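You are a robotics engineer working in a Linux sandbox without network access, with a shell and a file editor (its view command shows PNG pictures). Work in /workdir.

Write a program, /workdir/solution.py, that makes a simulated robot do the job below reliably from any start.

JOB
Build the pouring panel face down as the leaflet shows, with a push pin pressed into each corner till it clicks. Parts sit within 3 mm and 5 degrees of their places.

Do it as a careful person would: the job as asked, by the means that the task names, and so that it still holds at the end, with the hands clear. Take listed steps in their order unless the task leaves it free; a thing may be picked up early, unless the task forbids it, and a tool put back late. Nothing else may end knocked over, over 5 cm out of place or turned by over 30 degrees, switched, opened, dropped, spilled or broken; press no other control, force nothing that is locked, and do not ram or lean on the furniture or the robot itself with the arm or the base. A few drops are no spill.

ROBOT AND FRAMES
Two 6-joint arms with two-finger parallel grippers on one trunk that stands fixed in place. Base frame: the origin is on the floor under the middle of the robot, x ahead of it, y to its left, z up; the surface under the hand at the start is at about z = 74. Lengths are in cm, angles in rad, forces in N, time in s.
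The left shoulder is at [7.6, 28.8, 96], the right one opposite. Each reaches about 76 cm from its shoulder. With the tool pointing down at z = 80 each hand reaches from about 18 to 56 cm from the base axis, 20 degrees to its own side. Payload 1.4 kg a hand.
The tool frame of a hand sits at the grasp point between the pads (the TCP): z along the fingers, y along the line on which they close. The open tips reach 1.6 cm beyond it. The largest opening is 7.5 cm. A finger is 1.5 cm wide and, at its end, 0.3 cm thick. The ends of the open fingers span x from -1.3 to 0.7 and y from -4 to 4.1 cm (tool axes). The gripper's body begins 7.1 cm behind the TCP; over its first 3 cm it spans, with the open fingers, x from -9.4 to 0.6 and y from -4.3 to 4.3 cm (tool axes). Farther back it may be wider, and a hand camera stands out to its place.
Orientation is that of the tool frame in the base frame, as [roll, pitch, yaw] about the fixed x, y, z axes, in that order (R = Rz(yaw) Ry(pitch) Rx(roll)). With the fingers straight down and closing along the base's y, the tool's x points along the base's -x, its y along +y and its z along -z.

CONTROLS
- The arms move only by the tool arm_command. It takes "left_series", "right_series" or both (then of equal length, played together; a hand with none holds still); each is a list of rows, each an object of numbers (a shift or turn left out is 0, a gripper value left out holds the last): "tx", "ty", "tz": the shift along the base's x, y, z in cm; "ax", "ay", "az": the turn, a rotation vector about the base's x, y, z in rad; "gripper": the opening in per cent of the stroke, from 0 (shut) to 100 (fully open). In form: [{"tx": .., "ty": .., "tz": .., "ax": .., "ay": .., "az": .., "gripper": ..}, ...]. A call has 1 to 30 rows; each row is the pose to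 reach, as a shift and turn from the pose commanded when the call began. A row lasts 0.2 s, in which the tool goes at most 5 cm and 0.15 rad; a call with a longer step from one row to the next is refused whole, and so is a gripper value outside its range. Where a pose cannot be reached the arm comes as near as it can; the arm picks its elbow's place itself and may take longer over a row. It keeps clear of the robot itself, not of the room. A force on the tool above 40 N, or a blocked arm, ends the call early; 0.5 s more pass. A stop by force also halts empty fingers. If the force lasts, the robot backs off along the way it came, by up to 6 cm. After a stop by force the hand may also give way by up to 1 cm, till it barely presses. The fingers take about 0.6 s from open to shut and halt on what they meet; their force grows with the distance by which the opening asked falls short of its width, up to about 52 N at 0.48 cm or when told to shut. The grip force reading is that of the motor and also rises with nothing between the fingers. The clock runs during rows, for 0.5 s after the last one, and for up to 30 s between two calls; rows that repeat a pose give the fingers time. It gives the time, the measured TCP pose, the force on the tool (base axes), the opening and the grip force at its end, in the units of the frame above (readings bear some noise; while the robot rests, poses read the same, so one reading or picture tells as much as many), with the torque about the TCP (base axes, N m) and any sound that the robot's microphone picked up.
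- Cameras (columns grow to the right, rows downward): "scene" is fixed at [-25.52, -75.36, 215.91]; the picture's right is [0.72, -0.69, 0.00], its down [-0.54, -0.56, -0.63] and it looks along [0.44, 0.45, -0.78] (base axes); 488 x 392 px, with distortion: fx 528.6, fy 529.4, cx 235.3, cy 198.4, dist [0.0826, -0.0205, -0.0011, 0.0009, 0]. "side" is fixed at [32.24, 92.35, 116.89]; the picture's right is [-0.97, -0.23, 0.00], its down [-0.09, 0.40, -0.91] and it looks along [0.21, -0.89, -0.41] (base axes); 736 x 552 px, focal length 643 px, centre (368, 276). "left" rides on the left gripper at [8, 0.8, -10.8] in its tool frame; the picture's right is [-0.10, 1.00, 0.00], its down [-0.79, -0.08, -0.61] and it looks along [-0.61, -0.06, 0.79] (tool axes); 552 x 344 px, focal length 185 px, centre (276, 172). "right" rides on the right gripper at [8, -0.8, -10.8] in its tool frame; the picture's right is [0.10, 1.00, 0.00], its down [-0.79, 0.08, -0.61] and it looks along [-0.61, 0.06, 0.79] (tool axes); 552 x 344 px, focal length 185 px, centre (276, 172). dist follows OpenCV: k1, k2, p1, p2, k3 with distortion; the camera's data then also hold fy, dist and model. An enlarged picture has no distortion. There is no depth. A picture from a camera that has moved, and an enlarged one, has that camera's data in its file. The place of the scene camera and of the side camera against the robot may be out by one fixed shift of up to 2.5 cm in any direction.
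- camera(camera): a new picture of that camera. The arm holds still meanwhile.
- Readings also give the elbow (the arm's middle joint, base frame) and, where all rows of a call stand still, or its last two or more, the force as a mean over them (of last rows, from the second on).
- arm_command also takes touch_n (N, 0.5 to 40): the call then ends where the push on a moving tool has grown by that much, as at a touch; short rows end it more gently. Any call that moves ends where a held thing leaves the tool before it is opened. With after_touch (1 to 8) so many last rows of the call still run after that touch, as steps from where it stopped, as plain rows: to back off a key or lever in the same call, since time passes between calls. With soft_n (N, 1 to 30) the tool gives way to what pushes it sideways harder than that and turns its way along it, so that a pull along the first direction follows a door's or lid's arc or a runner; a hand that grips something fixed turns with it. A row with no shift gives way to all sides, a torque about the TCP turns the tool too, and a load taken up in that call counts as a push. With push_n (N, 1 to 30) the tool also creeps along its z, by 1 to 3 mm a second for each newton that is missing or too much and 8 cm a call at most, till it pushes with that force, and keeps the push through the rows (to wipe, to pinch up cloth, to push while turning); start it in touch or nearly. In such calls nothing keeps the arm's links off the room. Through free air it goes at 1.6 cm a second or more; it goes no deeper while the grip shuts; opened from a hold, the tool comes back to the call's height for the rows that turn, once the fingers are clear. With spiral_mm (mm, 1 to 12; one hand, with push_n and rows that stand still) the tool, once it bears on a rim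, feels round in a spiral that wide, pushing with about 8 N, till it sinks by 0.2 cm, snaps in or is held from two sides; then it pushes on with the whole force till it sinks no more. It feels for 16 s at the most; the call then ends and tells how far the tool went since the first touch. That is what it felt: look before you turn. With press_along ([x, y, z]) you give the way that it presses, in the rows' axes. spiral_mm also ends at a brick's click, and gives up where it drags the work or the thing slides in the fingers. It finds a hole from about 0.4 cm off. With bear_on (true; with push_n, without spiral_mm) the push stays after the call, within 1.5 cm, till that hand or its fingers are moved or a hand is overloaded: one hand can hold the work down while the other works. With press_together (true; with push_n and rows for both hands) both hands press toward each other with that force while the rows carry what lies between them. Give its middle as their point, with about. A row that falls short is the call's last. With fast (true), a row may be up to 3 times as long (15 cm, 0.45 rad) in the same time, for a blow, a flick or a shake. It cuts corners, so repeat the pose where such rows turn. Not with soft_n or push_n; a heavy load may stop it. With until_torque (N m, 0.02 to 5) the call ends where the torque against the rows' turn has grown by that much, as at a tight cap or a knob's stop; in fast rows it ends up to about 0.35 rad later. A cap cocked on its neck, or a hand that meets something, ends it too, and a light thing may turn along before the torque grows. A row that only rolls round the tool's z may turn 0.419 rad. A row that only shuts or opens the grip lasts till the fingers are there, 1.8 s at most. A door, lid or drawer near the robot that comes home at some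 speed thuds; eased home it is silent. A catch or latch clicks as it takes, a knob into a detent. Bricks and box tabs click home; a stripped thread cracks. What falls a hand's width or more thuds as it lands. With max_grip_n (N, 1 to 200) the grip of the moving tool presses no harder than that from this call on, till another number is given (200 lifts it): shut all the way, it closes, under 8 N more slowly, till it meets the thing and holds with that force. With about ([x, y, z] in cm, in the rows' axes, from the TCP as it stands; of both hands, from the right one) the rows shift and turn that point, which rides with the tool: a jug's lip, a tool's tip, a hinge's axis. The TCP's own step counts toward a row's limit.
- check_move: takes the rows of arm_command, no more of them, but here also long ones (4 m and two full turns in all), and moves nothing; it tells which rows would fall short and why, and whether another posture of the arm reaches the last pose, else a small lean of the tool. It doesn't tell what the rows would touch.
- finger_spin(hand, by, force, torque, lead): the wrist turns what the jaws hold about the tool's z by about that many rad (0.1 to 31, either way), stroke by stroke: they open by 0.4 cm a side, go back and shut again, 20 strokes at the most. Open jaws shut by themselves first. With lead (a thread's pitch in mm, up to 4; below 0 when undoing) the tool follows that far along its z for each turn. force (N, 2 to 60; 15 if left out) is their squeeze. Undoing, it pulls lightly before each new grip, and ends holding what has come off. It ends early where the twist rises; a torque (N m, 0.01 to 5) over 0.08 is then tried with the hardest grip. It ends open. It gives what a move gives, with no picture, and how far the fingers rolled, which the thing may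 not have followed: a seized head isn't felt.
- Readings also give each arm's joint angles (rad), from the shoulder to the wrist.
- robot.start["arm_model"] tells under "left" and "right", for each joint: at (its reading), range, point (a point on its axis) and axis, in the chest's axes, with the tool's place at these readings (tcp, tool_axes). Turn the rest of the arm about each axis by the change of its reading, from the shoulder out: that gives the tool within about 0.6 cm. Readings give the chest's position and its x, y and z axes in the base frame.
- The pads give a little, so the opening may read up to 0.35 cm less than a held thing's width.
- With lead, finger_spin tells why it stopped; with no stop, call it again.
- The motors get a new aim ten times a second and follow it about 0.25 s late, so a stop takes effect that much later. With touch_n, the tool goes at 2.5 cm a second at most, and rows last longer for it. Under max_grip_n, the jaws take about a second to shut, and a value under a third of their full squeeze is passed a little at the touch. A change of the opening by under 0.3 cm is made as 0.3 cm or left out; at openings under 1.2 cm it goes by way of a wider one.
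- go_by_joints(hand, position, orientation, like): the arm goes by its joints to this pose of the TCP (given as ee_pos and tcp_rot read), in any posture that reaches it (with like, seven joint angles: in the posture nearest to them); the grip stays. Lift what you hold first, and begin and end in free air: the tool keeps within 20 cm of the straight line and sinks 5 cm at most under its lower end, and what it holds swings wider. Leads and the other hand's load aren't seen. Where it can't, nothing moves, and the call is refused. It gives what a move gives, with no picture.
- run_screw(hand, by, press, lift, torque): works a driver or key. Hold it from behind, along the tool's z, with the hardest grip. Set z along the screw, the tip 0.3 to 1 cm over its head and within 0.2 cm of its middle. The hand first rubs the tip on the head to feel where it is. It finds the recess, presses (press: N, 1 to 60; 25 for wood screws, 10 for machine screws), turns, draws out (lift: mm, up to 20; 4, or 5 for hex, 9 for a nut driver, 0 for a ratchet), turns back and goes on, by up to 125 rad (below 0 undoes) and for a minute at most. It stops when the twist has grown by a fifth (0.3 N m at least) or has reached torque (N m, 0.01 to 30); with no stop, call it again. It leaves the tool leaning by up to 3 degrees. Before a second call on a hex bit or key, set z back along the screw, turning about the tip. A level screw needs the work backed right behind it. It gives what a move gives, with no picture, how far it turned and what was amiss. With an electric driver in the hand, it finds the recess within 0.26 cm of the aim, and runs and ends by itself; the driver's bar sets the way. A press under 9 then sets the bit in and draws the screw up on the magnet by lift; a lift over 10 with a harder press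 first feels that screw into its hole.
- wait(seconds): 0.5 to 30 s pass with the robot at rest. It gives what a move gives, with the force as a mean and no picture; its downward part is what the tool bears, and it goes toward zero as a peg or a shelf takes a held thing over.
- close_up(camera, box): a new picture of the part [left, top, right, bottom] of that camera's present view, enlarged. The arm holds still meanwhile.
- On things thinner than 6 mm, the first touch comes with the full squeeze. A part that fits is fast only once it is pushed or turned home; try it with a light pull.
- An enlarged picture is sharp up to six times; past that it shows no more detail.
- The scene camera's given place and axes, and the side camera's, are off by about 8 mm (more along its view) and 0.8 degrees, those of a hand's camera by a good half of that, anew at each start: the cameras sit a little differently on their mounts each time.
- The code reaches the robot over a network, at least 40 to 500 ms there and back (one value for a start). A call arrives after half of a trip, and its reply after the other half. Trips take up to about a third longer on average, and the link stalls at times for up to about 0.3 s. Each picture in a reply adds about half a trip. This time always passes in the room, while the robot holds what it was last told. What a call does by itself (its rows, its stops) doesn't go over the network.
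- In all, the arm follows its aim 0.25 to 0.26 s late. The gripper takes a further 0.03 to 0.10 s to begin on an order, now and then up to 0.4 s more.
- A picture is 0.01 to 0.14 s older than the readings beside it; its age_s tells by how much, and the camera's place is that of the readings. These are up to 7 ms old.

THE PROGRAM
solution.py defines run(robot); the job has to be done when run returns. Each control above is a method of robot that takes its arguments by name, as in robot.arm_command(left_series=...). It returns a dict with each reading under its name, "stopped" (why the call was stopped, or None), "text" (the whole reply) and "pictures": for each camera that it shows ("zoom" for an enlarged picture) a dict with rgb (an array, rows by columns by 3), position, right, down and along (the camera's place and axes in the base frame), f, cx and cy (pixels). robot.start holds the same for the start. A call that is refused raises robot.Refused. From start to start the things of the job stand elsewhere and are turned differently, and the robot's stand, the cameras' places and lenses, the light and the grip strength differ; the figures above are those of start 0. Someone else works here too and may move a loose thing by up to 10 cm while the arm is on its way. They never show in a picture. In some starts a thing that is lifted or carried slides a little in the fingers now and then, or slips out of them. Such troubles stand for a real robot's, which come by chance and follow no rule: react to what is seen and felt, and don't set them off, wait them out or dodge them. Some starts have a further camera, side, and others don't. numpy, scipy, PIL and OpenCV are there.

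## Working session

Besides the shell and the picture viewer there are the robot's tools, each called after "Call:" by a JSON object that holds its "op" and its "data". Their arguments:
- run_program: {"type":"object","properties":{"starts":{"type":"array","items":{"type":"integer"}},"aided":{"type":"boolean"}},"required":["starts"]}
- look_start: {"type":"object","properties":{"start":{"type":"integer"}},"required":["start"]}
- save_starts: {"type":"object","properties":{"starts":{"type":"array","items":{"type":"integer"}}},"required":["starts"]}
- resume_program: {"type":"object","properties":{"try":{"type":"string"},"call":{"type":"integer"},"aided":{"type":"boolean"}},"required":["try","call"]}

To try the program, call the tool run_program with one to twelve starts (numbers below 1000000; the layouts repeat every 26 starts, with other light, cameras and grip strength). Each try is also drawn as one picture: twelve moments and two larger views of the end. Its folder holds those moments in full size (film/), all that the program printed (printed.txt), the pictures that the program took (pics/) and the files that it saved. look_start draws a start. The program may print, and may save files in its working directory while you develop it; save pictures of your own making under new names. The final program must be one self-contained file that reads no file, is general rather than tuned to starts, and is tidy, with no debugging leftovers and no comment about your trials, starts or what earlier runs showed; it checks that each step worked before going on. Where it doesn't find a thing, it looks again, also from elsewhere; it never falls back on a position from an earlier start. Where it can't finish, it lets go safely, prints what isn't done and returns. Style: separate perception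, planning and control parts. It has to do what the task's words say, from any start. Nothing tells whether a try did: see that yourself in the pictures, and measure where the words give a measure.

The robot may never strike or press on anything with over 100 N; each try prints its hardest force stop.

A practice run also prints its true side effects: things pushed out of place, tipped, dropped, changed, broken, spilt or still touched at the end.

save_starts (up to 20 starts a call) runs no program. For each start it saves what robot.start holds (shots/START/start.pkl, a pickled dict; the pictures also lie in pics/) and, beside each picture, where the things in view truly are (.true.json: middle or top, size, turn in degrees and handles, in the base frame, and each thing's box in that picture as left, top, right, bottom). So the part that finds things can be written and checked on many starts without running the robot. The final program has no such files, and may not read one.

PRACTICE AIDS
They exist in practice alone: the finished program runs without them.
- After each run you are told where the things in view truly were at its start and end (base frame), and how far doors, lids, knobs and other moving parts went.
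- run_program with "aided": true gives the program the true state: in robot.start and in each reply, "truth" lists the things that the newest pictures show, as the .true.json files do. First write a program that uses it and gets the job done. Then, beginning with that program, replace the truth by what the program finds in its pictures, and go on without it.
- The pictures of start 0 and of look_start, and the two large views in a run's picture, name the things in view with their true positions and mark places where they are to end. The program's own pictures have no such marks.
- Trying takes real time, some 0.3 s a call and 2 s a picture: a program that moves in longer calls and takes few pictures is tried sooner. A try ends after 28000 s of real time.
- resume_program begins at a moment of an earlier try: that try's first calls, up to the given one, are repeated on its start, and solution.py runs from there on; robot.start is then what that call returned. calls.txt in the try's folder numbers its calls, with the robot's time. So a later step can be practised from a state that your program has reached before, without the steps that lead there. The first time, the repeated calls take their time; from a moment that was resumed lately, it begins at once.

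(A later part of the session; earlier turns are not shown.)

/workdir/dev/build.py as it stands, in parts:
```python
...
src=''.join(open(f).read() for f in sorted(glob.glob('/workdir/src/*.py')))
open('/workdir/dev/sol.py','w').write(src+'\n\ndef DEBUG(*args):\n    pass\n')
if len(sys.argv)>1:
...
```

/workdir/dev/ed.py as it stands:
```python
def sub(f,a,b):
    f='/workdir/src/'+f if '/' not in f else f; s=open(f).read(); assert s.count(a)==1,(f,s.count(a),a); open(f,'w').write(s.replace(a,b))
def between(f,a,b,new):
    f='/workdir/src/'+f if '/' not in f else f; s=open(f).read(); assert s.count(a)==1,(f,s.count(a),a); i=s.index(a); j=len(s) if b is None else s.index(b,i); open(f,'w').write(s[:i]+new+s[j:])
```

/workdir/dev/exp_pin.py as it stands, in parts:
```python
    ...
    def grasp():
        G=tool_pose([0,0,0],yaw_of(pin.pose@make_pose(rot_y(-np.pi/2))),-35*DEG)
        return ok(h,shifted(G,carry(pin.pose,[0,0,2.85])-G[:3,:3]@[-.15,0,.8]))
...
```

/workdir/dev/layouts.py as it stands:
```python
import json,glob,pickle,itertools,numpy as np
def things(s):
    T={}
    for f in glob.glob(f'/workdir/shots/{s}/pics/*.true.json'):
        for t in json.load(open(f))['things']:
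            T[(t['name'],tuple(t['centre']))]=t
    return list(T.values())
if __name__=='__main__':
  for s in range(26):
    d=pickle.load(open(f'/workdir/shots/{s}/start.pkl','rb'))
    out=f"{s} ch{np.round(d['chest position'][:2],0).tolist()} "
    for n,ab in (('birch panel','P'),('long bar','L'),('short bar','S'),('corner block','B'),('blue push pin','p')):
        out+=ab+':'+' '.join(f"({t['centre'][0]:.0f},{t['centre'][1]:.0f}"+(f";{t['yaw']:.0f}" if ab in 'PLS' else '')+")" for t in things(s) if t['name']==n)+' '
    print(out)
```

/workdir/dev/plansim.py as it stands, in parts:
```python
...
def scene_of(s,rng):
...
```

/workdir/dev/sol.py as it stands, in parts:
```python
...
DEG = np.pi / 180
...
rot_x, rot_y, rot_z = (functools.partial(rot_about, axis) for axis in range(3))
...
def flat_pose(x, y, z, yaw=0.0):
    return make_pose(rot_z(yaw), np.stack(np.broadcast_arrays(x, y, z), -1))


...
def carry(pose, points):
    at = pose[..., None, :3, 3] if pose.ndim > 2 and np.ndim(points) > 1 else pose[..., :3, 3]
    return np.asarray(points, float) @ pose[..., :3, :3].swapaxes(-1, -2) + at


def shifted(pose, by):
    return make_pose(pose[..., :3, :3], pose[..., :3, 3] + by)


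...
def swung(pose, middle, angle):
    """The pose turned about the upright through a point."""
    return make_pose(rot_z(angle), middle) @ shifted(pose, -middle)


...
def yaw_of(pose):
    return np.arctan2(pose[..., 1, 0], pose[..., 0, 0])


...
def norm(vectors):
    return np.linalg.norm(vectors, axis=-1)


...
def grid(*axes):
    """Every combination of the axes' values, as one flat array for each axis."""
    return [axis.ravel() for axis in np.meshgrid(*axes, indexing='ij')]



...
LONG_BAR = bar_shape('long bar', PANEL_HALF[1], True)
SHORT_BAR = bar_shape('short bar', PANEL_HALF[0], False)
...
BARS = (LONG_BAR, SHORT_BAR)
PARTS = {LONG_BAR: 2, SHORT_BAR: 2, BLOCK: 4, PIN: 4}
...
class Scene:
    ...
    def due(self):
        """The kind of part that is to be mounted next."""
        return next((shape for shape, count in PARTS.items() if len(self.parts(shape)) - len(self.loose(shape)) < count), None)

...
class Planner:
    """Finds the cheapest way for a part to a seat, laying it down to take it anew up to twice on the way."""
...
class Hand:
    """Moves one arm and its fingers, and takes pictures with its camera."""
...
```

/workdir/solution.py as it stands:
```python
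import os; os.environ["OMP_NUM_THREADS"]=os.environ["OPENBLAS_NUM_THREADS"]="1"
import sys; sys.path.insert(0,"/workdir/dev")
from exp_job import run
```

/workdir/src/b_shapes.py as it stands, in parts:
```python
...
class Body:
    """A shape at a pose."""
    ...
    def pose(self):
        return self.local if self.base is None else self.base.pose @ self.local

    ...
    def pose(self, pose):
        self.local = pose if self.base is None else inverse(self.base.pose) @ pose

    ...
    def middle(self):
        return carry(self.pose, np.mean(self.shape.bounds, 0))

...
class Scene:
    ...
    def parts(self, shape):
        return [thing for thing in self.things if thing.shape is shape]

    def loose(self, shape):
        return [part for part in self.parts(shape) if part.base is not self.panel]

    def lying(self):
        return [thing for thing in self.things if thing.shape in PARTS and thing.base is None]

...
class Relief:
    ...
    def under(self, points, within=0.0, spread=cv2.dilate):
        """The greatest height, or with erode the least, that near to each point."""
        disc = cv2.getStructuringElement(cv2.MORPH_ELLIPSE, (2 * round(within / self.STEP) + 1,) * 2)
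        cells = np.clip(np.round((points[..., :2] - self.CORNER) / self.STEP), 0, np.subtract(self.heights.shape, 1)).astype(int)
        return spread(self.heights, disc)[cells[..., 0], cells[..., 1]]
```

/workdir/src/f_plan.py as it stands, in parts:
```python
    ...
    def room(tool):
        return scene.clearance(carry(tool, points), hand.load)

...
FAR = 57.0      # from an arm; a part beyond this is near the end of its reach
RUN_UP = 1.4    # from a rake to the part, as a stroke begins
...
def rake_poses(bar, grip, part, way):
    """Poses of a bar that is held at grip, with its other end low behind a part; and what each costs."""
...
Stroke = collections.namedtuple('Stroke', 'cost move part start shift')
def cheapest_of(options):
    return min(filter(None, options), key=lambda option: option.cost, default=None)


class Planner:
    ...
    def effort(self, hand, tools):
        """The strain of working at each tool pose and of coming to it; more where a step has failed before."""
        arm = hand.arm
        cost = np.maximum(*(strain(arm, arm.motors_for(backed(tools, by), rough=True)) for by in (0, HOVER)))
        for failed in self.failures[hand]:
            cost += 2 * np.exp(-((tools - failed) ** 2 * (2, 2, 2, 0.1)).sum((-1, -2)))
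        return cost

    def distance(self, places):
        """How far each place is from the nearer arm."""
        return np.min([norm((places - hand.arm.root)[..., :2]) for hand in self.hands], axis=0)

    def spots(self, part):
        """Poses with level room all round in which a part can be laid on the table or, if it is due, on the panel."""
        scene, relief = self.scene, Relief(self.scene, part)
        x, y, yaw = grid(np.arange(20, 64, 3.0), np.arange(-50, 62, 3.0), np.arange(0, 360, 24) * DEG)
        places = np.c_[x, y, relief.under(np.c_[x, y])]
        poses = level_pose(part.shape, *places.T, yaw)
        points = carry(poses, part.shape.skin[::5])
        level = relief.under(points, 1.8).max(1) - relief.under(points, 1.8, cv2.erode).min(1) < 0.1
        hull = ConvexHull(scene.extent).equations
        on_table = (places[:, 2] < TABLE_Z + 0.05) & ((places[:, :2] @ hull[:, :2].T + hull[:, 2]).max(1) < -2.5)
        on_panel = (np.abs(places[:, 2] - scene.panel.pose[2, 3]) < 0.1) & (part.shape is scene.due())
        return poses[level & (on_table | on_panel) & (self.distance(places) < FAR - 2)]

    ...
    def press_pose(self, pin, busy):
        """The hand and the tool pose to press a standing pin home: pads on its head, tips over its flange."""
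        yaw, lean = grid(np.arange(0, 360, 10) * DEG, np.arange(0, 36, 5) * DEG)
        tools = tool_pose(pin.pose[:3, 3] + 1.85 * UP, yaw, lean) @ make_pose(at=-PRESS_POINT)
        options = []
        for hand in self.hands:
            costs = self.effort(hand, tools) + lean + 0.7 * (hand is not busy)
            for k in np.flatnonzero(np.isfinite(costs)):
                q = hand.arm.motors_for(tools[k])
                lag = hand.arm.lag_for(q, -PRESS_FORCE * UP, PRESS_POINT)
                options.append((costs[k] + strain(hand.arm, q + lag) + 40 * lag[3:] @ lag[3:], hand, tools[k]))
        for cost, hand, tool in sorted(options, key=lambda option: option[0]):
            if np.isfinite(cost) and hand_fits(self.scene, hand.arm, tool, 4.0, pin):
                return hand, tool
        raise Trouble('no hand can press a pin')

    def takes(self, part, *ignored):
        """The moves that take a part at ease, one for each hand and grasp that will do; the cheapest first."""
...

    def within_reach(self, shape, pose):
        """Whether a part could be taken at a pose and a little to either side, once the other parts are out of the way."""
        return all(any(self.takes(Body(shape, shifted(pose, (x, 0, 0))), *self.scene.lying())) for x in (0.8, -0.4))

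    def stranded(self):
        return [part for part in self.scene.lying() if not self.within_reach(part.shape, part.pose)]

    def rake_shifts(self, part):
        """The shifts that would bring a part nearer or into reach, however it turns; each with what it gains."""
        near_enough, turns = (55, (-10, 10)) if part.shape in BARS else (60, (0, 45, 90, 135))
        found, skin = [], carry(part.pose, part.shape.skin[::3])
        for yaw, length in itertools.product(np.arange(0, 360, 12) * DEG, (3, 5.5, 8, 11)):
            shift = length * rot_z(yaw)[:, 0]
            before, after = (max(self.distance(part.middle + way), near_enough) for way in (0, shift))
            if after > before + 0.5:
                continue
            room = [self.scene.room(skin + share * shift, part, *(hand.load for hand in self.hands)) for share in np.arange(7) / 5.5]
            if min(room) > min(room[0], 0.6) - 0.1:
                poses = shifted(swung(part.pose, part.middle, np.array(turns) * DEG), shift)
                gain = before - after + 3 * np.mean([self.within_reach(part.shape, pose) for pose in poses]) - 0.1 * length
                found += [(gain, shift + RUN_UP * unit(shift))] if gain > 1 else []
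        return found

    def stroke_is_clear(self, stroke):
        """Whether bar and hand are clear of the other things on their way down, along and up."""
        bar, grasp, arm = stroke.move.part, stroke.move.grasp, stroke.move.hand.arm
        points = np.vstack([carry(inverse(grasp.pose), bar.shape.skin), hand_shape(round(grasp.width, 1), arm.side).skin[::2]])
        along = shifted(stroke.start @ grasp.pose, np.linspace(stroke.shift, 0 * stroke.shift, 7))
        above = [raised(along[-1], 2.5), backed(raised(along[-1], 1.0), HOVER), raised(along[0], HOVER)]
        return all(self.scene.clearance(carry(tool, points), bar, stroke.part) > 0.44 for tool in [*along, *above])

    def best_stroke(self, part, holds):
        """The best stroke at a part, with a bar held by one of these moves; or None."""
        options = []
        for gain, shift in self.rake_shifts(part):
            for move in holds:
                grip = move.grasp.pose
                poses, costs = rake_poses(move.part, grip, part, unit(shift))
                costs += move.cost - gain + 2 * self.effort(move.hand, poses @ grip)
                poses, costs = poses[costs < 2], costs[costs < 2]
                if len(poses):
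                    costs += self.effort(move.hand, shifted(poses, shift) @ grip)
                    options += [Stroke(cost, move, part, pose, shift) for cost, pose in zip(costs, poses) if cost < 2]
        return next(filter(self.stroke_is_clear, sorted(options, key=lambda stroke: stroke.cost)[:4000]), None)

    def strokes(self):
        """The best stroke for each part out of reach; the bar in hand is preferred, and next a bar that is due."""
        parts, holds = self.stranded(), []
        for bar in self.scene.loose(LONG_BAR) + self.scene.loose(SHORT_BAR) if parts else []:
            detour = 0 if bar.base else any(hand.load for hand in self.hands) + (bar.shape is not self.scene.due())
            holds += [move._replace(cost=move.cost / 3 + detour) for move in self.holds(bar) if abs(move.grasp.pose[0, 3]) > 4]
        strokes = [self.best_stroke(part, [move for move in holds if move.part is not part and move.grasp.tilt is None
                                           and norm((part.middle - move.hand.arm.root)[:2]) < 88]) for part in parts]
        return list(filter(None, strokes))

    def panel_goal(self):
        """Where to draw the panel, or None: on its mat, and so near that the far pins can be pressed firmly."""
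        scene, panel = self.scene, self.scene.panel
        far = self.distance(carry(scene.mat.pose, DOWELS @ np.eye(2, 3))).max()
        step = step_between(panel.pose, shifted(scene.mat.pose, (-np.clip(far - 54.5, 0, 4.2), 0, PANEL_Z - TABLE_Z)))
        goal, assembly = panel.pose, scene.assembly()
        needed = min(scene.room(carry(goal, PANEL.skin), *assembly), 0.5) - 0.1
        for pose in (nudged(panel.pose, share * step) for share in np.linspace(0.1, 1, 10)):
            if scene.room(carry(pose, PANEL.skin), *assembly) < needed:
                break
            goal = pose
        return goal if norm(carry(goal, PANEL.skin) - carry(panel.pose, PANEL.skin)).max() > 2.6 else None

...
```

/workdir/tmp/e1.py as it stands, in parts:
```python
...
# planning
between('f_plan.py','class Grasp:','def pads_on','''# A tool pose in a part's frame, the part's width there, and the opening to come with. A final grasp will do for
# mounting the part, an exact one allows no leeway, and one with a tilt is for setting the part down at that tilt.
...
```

```bash
cd /workdir; export OMP_NUM_THREADS=1 OPENBLAS_NUM_THREADS=1; cat > tmp/e2.py <<'E'
import sys; sys.path.insert(0,'/workdir/dev')
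from ed import *
between('f_plan.py','    def within_reach(','    def stroke_is_clear','''    def within_reach(self, shape, pose):
        """Whether a part could be taken at a pose, once the other loose parts are out of the way."""
        return any(self.takes(Body(shape, pose), *(part for kind in PARTS for part in self.scene.loose(kind))))

    def stranded(self):
        return [part for part in self.scene.lying() if not self.within_reach(part.shape, part.pose)]

    def rake_shifts(self, part, way):
        """The rake's shifts along a way that would bring a part nearer or into reach, however it turns; with their gains."""
        near_enough, turns = (54, (-10, 10)) if part.shape in BARS else (60, (0, 60, 120))
        skin, loads = carry(part.pose, part.shape.skin[::3]), [hand.load for hand in self.hands]
        needed, found = min(self.scene.room(skin, part, *loads), 0.6) - 0.1, []
        for length in np.arange(1, 12):
            before, after = (max(self.distance(part.middle + far * way), near_enough) for far in (0, length))
            if after > before + 0.5 or self.scene.room(skin + (length + 0.7) * way, part, *loads) < needed:
                break
            if length in (3, 5, 8, 11):
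                poses = shifted(swung(part.pose, part.middle, np.array(turns) * DEG), (length - 0.7) * way)
                gain = before - after + 3 * np.mean([self.within_reach(part.shape, pose) for pose in poses]) - 0.1 * length
                found += [(gain, (length + RUN_UP) * way)] if gain > 1 else []
        return found

''')
between('f_plan.py','''        options = []
        for gain, shift in self.rake_shifts(part):''','''        return next(filter(self.stroke_is_clear''','''        options = []
        for way in rot_z(np.arange(0, 360, 12) * DEG)[:, 0]:
            shifts = self.rake_shifts(part, way)
            for move in holds if shifts else []:
                grip = move.grasp.pose
                poses, costs = rake_poses(move.part, grip, part, way)
                costs += move.cost + 2 * self.effort(move.hand, poses @ grip)
                best = [k for k in np.argsort(costs)[:12] if np.isfinite(costs[k])]
                for gain, shift in shifts if best else []:
                    totals = costs[best] - gain + self.effort(move.hand, shifted(poses[best], shift) @ grip)
                    options += [Stroke(total, move, part, pose, shift) for total, pose in zip(totals, poses[best]) if total < 2]
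''')
between('f_plan.py','''        parts, holds = self.stranded(), []''','    def panel_goal','''        bars, strokes = self.scene.loose(LONG_BAR) + self.scene.loose(SHORT_BAR), []
        for part in self.stranded():
            holds = {}
            for bar in [bar for bar in bars if bar is not part]:
                detour = 0 if bar.base else any(hand.load for hand in self.hands) + (bar.shape is not self.scene.due())
                for move in self.holds(bar):
                    near = norm((part.middle - move.hand.arm.root)[:2]) < 86
                    if near and move.grasp.tilt is None and abs(move.grasp.pose[0, 3]) > 4:
                        kind = move.hand, bar.shape, round(abs(move.grasp.pose[0, 3])), *move.grasp.pose[0, :3].round(2) * np.sign(move.grasp.pose[0, 3])
                        holds[kind] = cheapest_of([holds.get(kind), move._replace(cost=move.cost / 3 + detour)])
            strokes.append(self.best_stroke(part, holds.values()))
        return list(filter(None, strokes))

''')
between('f_plan.py','''        x, y, yaw = grid(np.arange(20, 64, 3.0)''','''        places = np.c_''','''        x, y, yaw = np.random.default_rng(0).uniform((20, -55, 0), (62, 62, 2 * np.pi), (30000, 3)).T
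''')
sub('f_plan.py','level = relief.under(points, 1.8).max(1) - relief.under(points, 1.8, cv2.erode).min(1) < 0.1','level = relief.under(points, berth).max(1) - relief.under(points, berth, cv2.erode).min(1) < 0.1')
sub('f_plan.py','points = carry(poses, part.shape.skin[::5])','points, berth = carry(poses, part.shape.skin[::7]), 1.2 if part.shape in BARS else 1.8')
sub('f_plan.py','(self.distance(places) < FAR - 2)]','(self.distance(places) < FAR - 2)][:2500]')
E
python3 tmp/e2.py && python3 dev/build.py; cd dev; (timeout 400 python3 jobsim.py 12 14 17 19 0 9 10 > ../tmp/a.txt 2>&1 &) ; timeout 400 python3 jobsim.py 20 22 13 2 3 24 23 ; sleep 20; cat ../tmp/a.txt
```

```text
20 rS(Fc72>68,-7)y48,-24 lLm1.9 PULL lLm0.3 rSm1.0 lPy49,26 rCy39,28 lSm1.0 lCm0.3 rCm0.7 lCm1.8 lCy49,7 lCm1.8 rPm0.1 lPm0.1 rPm1.9 rPy40,-11 rPm1.9 | t18 max2
22 rS(Fc70>68,-3)y39,-10 lLm1.9 PULL lLm0.3 rSm1.0 rCy49,-13 rPy40,-11 lSm1.0 rCm0.3 lCm0.3 rCm1.8 lCm1.8 rPm0.1 rPm0.1 rPm1.9 rPy48,-11 rPm1.9 | t14 max2
13 lL(Fl65>58,-10)y48,40 rS(Fp72>67,-5)y45,-3 lLm0.1 lLm1.9 lSm1.0 lPy40,-3 lCy51,-3 rPy36,-5 lSm1.0 lCm0.3 lCm0.3 rCm1.8 lCm1.8 rPm0.1 rPm1.9 lPy46,36 lPm0.1 rPy41,-3 rPm1.9 | t48 max9
2 lLm0.1 lLm1.9 rSm1.0 lCy46,27 rCy36,28 rPey39,-12 rPy36,-19 rS(Fp67>62,-8)y47,-18 rPey57,-24 lSm1.0 lCm0.3 rCm0.3 lCm1.8 lCm1.8 rPm0.1 rPm0.1 lPm1.9 rPy40,-11 rPm1.9 | t107 max11
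3 lL(Fc69>64,-6)m0.1 lLm1.9 lSm1.0 lCy52,37 lPy43,38 rPey42,-3 rSm1.1 lCm0.3 lCm0.4 lCm1.8 rCm1.8 lPm0.1 lPm0.1 rPm1.9 rPy38,-2 rPm1.9 | t16 max3
24 lLm0.1 rLm1.9 rSm1.0 lPy41,21 rPy27,19 rSm1.1 lCm0.3 rCm0.3 rCm1.8 lCm1.8 lPm0.1 rPm0.1 lPm1.9 rPm1.9 | t8 max1
23 lLm0.4 lLm1.9 rSm1.0 rPy41,-16 lCy48,-19 rCy44,23 rPy35,-17 rSm1.1 lCm0.3 rCm0.3 lCm1.8 rCy46,-1 rCm1.8 rPm0.1 rPm0.1 rPm1.9 rPm1.9 | t14 max2
12 rS(Fp73>63,-12)y45,-3 lLm0.1 lL(Fp69>64,-6)m1.9 lSm1.0 rPy39,-6 rPy33,-6 lPey55,37 rSm1.1 lCm0.3 rCm1.8 lCm1.8 rCy47,-4 lCm0.3 lPm0.1 rPm0.1 rPm1.9 rPm1.9 | t110 max21
14 rS(Fp68>62,-9)y49,-12 lLm0.1 lLm1.9 rSm1.0 rPy34,26 rPy35,-14 lSm1.0 lCm0.3 rCm0.3 lCm1.8 !there is no way for a corner block !there is no way for a corner block !there is no way for a corner block | t56 max7
17 rS(Fc71>61,-11)(Fp74>67,-6)y37,-1 lLm1.9 PULL lLm0.3 rSm1.0 rCy50,-19 rPy37,17 rPy43,-17 !there is no way for a short bar !there is no way for a short bar !there is no way for a short bar | t62 max11
```

```bash
cd /workdir; export OMP_NUM_THREADS=1 OPENBLAS_NUM_THREADS=1; sleep 45; tail -n +4 tmp/a.txt; cat > tmp/t1.py <<'E'
import sys; sys.path.insert(0,'/workdir/dev')
import replay; from xp import *
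np.set_printoptions(precision=1,suppress=True,linewidth=150)
from plansim import *
import pickle,zlib
sc=scene_of(14,np.random.default_rng(14)); H=[Hand(F,n) for n in('right','left')]; pl=Planner(sc,H)
for b in sc.things: b.pose=shifted(b.pose,(0.8,0,0))
sc.parts(LEAFLET)[0].pose=flat_pose(74.2,17.5,74,3.4*DEG)
for b in sc.things: print(b.shape.name,b.middle[:2],round(np.degrees(yaw_of(b.pose))),end='; ')
print()
for p in pl.stranded():
    print(p.shape.name,p.middle)
    for a in range(0,360,12):
        r=pl.rake_shifts(p,rot_z(a*DEG)[:,0])
        if r: print('  ',a,[(round(g,1),s[:2]) for g,s in r])
for st in pl.strokes(): print(st.part.shape.name,st.cost,st.move.hand.name,st.move.part.shape.name,st.shift,st.start[:3,0],st.start[:3,2])
E
python3 tmp/t1.py | cut -c1-900
```

```text
19 lL(Fc73>67,-7)m1.9 PULL lL(Fp74>69,-5)y57,36 lL(Fp69>67,-1)y53,36 lL(Fp67>67,-2)m0.9 rSm1.0 lCy48,37 lCy39,-2 lSm1.0 lCm0.3 lCm0.3 rCm1.8 lCm1.8 rPy44,-3 lPm0.1 rPy38,-1 rPm0.1 rPy38,-1 rPm1.9 !there is no way for a push pin !there is no way for a push pin !there is no way for a push pin | t49 max7
0 rL(Fp75>66,-10)y49,7 lLm0.1 lLm1.9 rSm1.0 rCy49,-13 rPey58,-31 lSm1.0 lCm0.3 rCm0.3 lCm1.8 rCm1.8 rPm0.1 rPy48,-11 rPm0.1 rPy52,-12 rPm1.9 rPey39,-12 lPm1.9 | t19 max3
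9 rL(Fp72>63,-11)y49,7 lLm0.1 lLm1.9 rSm1.0 rPy50,-28 rPy41,-15 rPy34,-21 lSm1.1 lCm0.4 rCm0.6 rCm1.8 lCm1.8 rPm0.1 rPm0.1 rPm1.9 rPm1.9 | t18 max2
10 lL(Fs67>56,-12)y47,12 lLm1.9 PULL lLm0.1 rSm1.0 lPey42,33 lPey33,-10 rSy42,13 lSm1.0 lCm0.3 lCm0.3 rCm1.8 rCm1.8 rPm0.1 lPm0.1 rPy41,5 lPm1.9 rPy41,5 lPm1.9 | t16 max2
panel [47.8  7. ] 0; mat [47.8  7. ] 0; leaflet [83.4 18. ] 3; rack [ 62.3 -24. ] 90; long bar [50.9 27.7] -1; short bar [ 45.5 -13.5] -2; long bar [51.5 34.5] 7; short bar [ 43.4 -18.8] -5; corner block [34.6 44.5] 55; corner block [49.  48.3] 44; corner block [ 42.1 -29.2] 87; corner block [ 78.  -13.9] -125; push pin [ 73.5 -26. ] 153; push pin [ 55.6 -41.9] -35; push pin [ 52.8 -25.4] 102; push pin [ 65.5 -10.4] 165; 
corner block [ 78.  -13.9  75. ]
   120 [(np.float64(1.2), array([-4.7,  8.1]))]
   132 [(np.float64(1.1), array([-2.9,  3.3])), (np.float64(1.8), array([-4.3,  4.8])), (np.float64(2.8), array([-6.3,  7. ])), (np.float64(4.6), array([-8.3,  9.2]))]
   144 [(np.float64(1.6), array([-3.6,  2.6])), (np.float64(2.7), array([-5.2,  3.8]))]
   156 [(np.float64(2.1), array([-4. ,  1.8])), (np.float64(3.5), array([-5.8,  2.6]))]
   168 [(np.float64(2.4), array([-4.3,  0.9])), (np.float64(4.0), array([-6.3,  1.3]))]
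   180 [(np.float64(2.6), array([-4.4,  0. ])), (np.float64(4.4), array([-6.4,  0. ]))]
   192 [(np.float64(2.7), array([-4.3, -0.9])), (np.float64(4.5), array([-6.3, -1.3])), (np.float64(10.2), array([-9.2, -2. ]))]
   204 [(np.float64(2.6), array([-4. , -1.8])), (np.float64(4.4), array([-5.8, -2.6])), (np.float64(10.0), array([-8.6, -3.8]))]
   216 [(np.float64(2.4), array([-3.6, -2.6])), (np.float64(4.1), array([-5.2, -3.8])), (np.float64(8.5), array([-7.6, -5.5])), (np.float64(11.8), array([-10. ,  -7.3]))]
   228 [(np.float64(2.1), array([-2.9, -3.3])), (np.float64(3.5), array([-4.3, -4.8])), (np.float64(7.6), array([-6.3, -7. ]))]
   240 [(np.float64(1.7), array([-2.2, -3.8])), (np.float64(2.8), array([-3.2, -5.5]))]
   252 [(np.float64(1.2), array([-1.4, -4.2])), (np.float64(1.9), array([-2. , -6.1]))]
   264 [(np.float64(1.3), array([-1. , -9.3]))]
push pin [ 73.5 -26.   75.2]
   96 [(np.float64(1.8), array([-0.5,  4.4]))]
   108 [(np.float64(3.4), array([-1.4,  4.2])), (np.float64(3.6), array([-2. ,  6.1])), (np.float64(3.8), array([-2.9,  8.9])), (np.float64(3.8), array([-3.8, 11.8]))]
   120 [(np.float64(4.0), array([-2.2,  3.8])), (np.float64(4.6), array([-3.2,  5.5])), (np.float64(5.4), array([-4.7,  8.1])), (np.float64(6.1), array([-6.2, 10.7]))]
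   132 [(np.float64(4.5), array([-2.9,  3.3])), (np.float64(5.5), array([-4.3,  4.8])), (np.float64(6.9), array([-6.3,  7. ]))]
   144 [(np.float64(5.0), array([-3.6,  2.6])), (np.float64(6.3), array([-5.2,  3.8]))]
   156 [(np.float64(5.3), array([-4. ,  1.8])), (np.float64(6.9), array([-5.8,  2.6]))]
   168 [(np.float64(5.6), array([-4.3,  0.9])), (np.float64(7.3), array([-6.3,  1.3]))]
   180 [(np.float64(5.7), array([-4.4,  0. ])), (np.float64(7.5), array([-6.4,  0. ]))]
   192 [(np.float64(5.7), array([-4.3, -0.9])), (np.float64(7.4), array([-6.3, -1.3]))]
   204 [(np.float64(5.5), array([-4. , -1.8])), (np.float64(7.2), array([-5.8, -2.6]))]
   216 [(np.float64(5.2), array([-3.6, -2.6])), (np.float64(6.7), array([-5.2, -3.8]))]
   228 [(np.float64(4.8), array([-2.9, -3.3])), (np.float64(6.0), array([-4.3, -4.8])), (np.float64(7.6), array([-6.3, -7. ]))]
   240 [(np.float64(4.3), array([-2.2, -3.8])), (np.float64(5.1), array([-3.2, -5.5])), (np.float64(6.3), array([-4.7, -8.1])), (np.float64(7.3), array([ -6.2, -10.7]))]
   252 [(np.float64(3.7), array([-1.4, -4.2])), (np.float64(4.2), array([-2. , -6.1])), (np.float64(4.7), array([-2.9, -8.9])), (np.float64(5.1), array([ -3.8, -11.8]))]
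   264 [(np.float64(3.1), array([-0.5, -4.4])), (np.float64(3.1), array([-0.7, -6.4])), (np.float64(3.0), array([-1. , -9.3])), (np.float64(2.8), array([ -1.3, -12.3]))]
corner block -4.199619688216722 right short bar [-8.3  9.2  0. ] [ 0.7  0.7 -0.2] [-0.2  0.5  0.8]
push pin -7.475876986021856 right short bar [-6.3 -7.   0. ] [ 0.7 -0.7 -0.2] [-0.1 -0.4  0.9]
```

```bash
cd /workdir; wc -l src/*.py; ls dev; cat dev/build.py; cat dev/exp_job.py
```

```text
   135 src/a_base.py
   384 src/b_shapes.py
   290 src/c_fit.py
   204 src/d_find.py
   162 src/e_kinematics.py
   475 src/f_plan.py
   200 src/g_control.py
   168 src/h_survey.py
   304 src/i_skills.py
   158 src/j_job.py
  2480 total
__pycache__
big.py
build.py
calfull.py
dims.py
ed.py
errmodel.py
exp_body.py
exp_cal.py
exp_dims.py
exp_drag.py
exp_fric.py
exp_job.py
exp_one.py
exp_p4.py
exp_pin.py
exp_pin2.py
exp_pin3.py
exp_port.py
exp_press.py
exp_rec.py
exp_servo.py
fitcal.py
insp.py
jobsim.py
k0.py
layouts.py
lg.sh
maxtr.txt
mont.py
nsteps.txt
plansim.py
plansim2.py
plot.py
recs.py
replay.py
resume.txt
sol.py
stats.py
viz.py
vv.py
xp.py
import glob,sys,re
src=''.join(open(f).read() for f in sorted(glob.glob('/workdir/src/*.py')))
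open('/workdir/dev/sol.py','w').write(src+'\n\ndef DEBUG(*args):\n    pass\n')
if len(sys.argv)>1:
    if sys.argv[1]=='final': open('/workdir/solution.py','w').write(re.sub(r'(?m)^ *DEBUG\(.*\n','',src))
    else: open('/workdir/solution.py','w').write(f'import os; os.environ["OMP_NUM_THREADS"]=os.environ["OPENBLAS_NUM_THREADS"]="1"\nimport sys; sys.path.insert(0,"/workdir/dev")\nfrom {sys.argv[1]} import run\n')
"""the job with logs, pictures and checkpoints"""
from xp import *
import traceback,zlib,io,os
SHAPES={s.name:s for s in (PANEL,MAT_SHAPE,LONG_BAR,SHORT_BAR,BLOCK,PIN,RACK,LEAFLET,STAND)}
GR=[g for s in PARTS for g in GRASPS[s]]
class Proxy:
    def __init__(s,r): s.r=r; s.start=r.start; s.n=0; s.Refused=r.Refused; s.clock=0
    def __getattr__(s,k):
        def f(**a):
            s.n+=1; out=getattr(s.r,k)(**a); s.clock=out.get('clock',s.clock)
            pickle.dump((s.n,k,{**out,'pictures':{n:{**p,'rgb':None} for n,p in out.get('pictures',{}).items()}}),open('replies.pkl','ab'))
            if out.get('heard') or out.get('stopped'): log(f"   ! {out.get('heard')} | {out.get('stopped')}")
            return out
        return f
class P(pickle.Pickler):
    def persistent_id(s,o):
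        if isinstance(o,Proxy): return 'robot'
        if isinstance(o,Shape) and SHAPES.get(o.name) is o: return o.name
def load_state(path,robot=None):
    class U(pickle.Unpickler):
        def persistent_load(s,k): return robot if k=='robot' else SHAPES[k] if isinstance(k,str) else GR[min(k,len(GR)-1)]
    return U(io.BytesIO(zlib.decompress(open(path,'rb').read()))).load()
R=None; N=[0]; TR=[]
def log(t):
    open('log.txt','a').write(f'{R.n:4d} {t}\n'.replace('\n ',' '))
    if t.startswith('TROUBLE'): TR.append(f'{R.n}:{t[8:40]}')
def pic(view,fitted,things,label):
    os.makedirs('v',exist_ok=True); show(view,fitted,things,f'{R.n} {label}'); N[0]+=1; cv2.imwrite(f'v/{R.n:04d}_{N[0]:03d}.jpg',IMS.pop(),[1,92])
def dbg(tag,*a):
    if tag=='log': log(a[0])
    elif tag=='view': pic(*a)
    elif tag=='sight': pic(*a[:3],f'sight {a[3]:.2f}')
    elif tag=='match': pic(*a[:3],' '.join(f'{n[:2]}{s:.2f}' for n,s in a[3]))
    elif tag=='stage':
        hand,st,what=a; IMS.clear(); side(R,st.part.middle+st.shift/2,13,'scene',f'{R.n} {what}'); os.makedirs('v',exist_ok=True); cv2.imwrite(f'v/{R.n:04d}_s.jpg',IMS.pop())
        ends=carry(hand.load.pose,mating_points(hand.load.shape)); goal=carry(shifted(st.start,st.shift*(what!='touch')),mating_points(hand.load.shape)); log(f'  {what} miss {(ends-goal).round(1).tolist()}')
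    elif tag=='step':
        os.makedirs('st',exist_ok=True); b=io.BytesIO(); P(b).dump(a[0]); open(f'st/{R.n}.pkl','wb').write(zlib.compress(b.getvalue(),1))
        if len(TR)>=MAXTR: raise KeyboardInterrupt
sol.DEBUG=dbg; MAXTR=int(open('/workdir/dev/maxtr.txt').read())
def run(robot):
    global R
    R=Proxy(robot); t0=time.time(); job=None
    try:
        if robot.start['clock']>0:
            path=open('/workdir/dev/resume.txt').read().strip(); job=load_state(path,R); R.n=int(os.path.basename(path)[:-4])
        else: pickle.dump(robot.start,open('start.pkl','wb')); job=Job(R); job.survey.begin()
        job.build(); job.robot.park()
    except KeyboardInterrupt: pass
    except Exception: log(traceback.format_exc()); print(traceback.format_exc()[-300:])
    print('LEFT',job and job.scene.panel and [job.left_to_do(s) for s in PARTS],'real',round(time.time()-t0),'troubles',TR)
```

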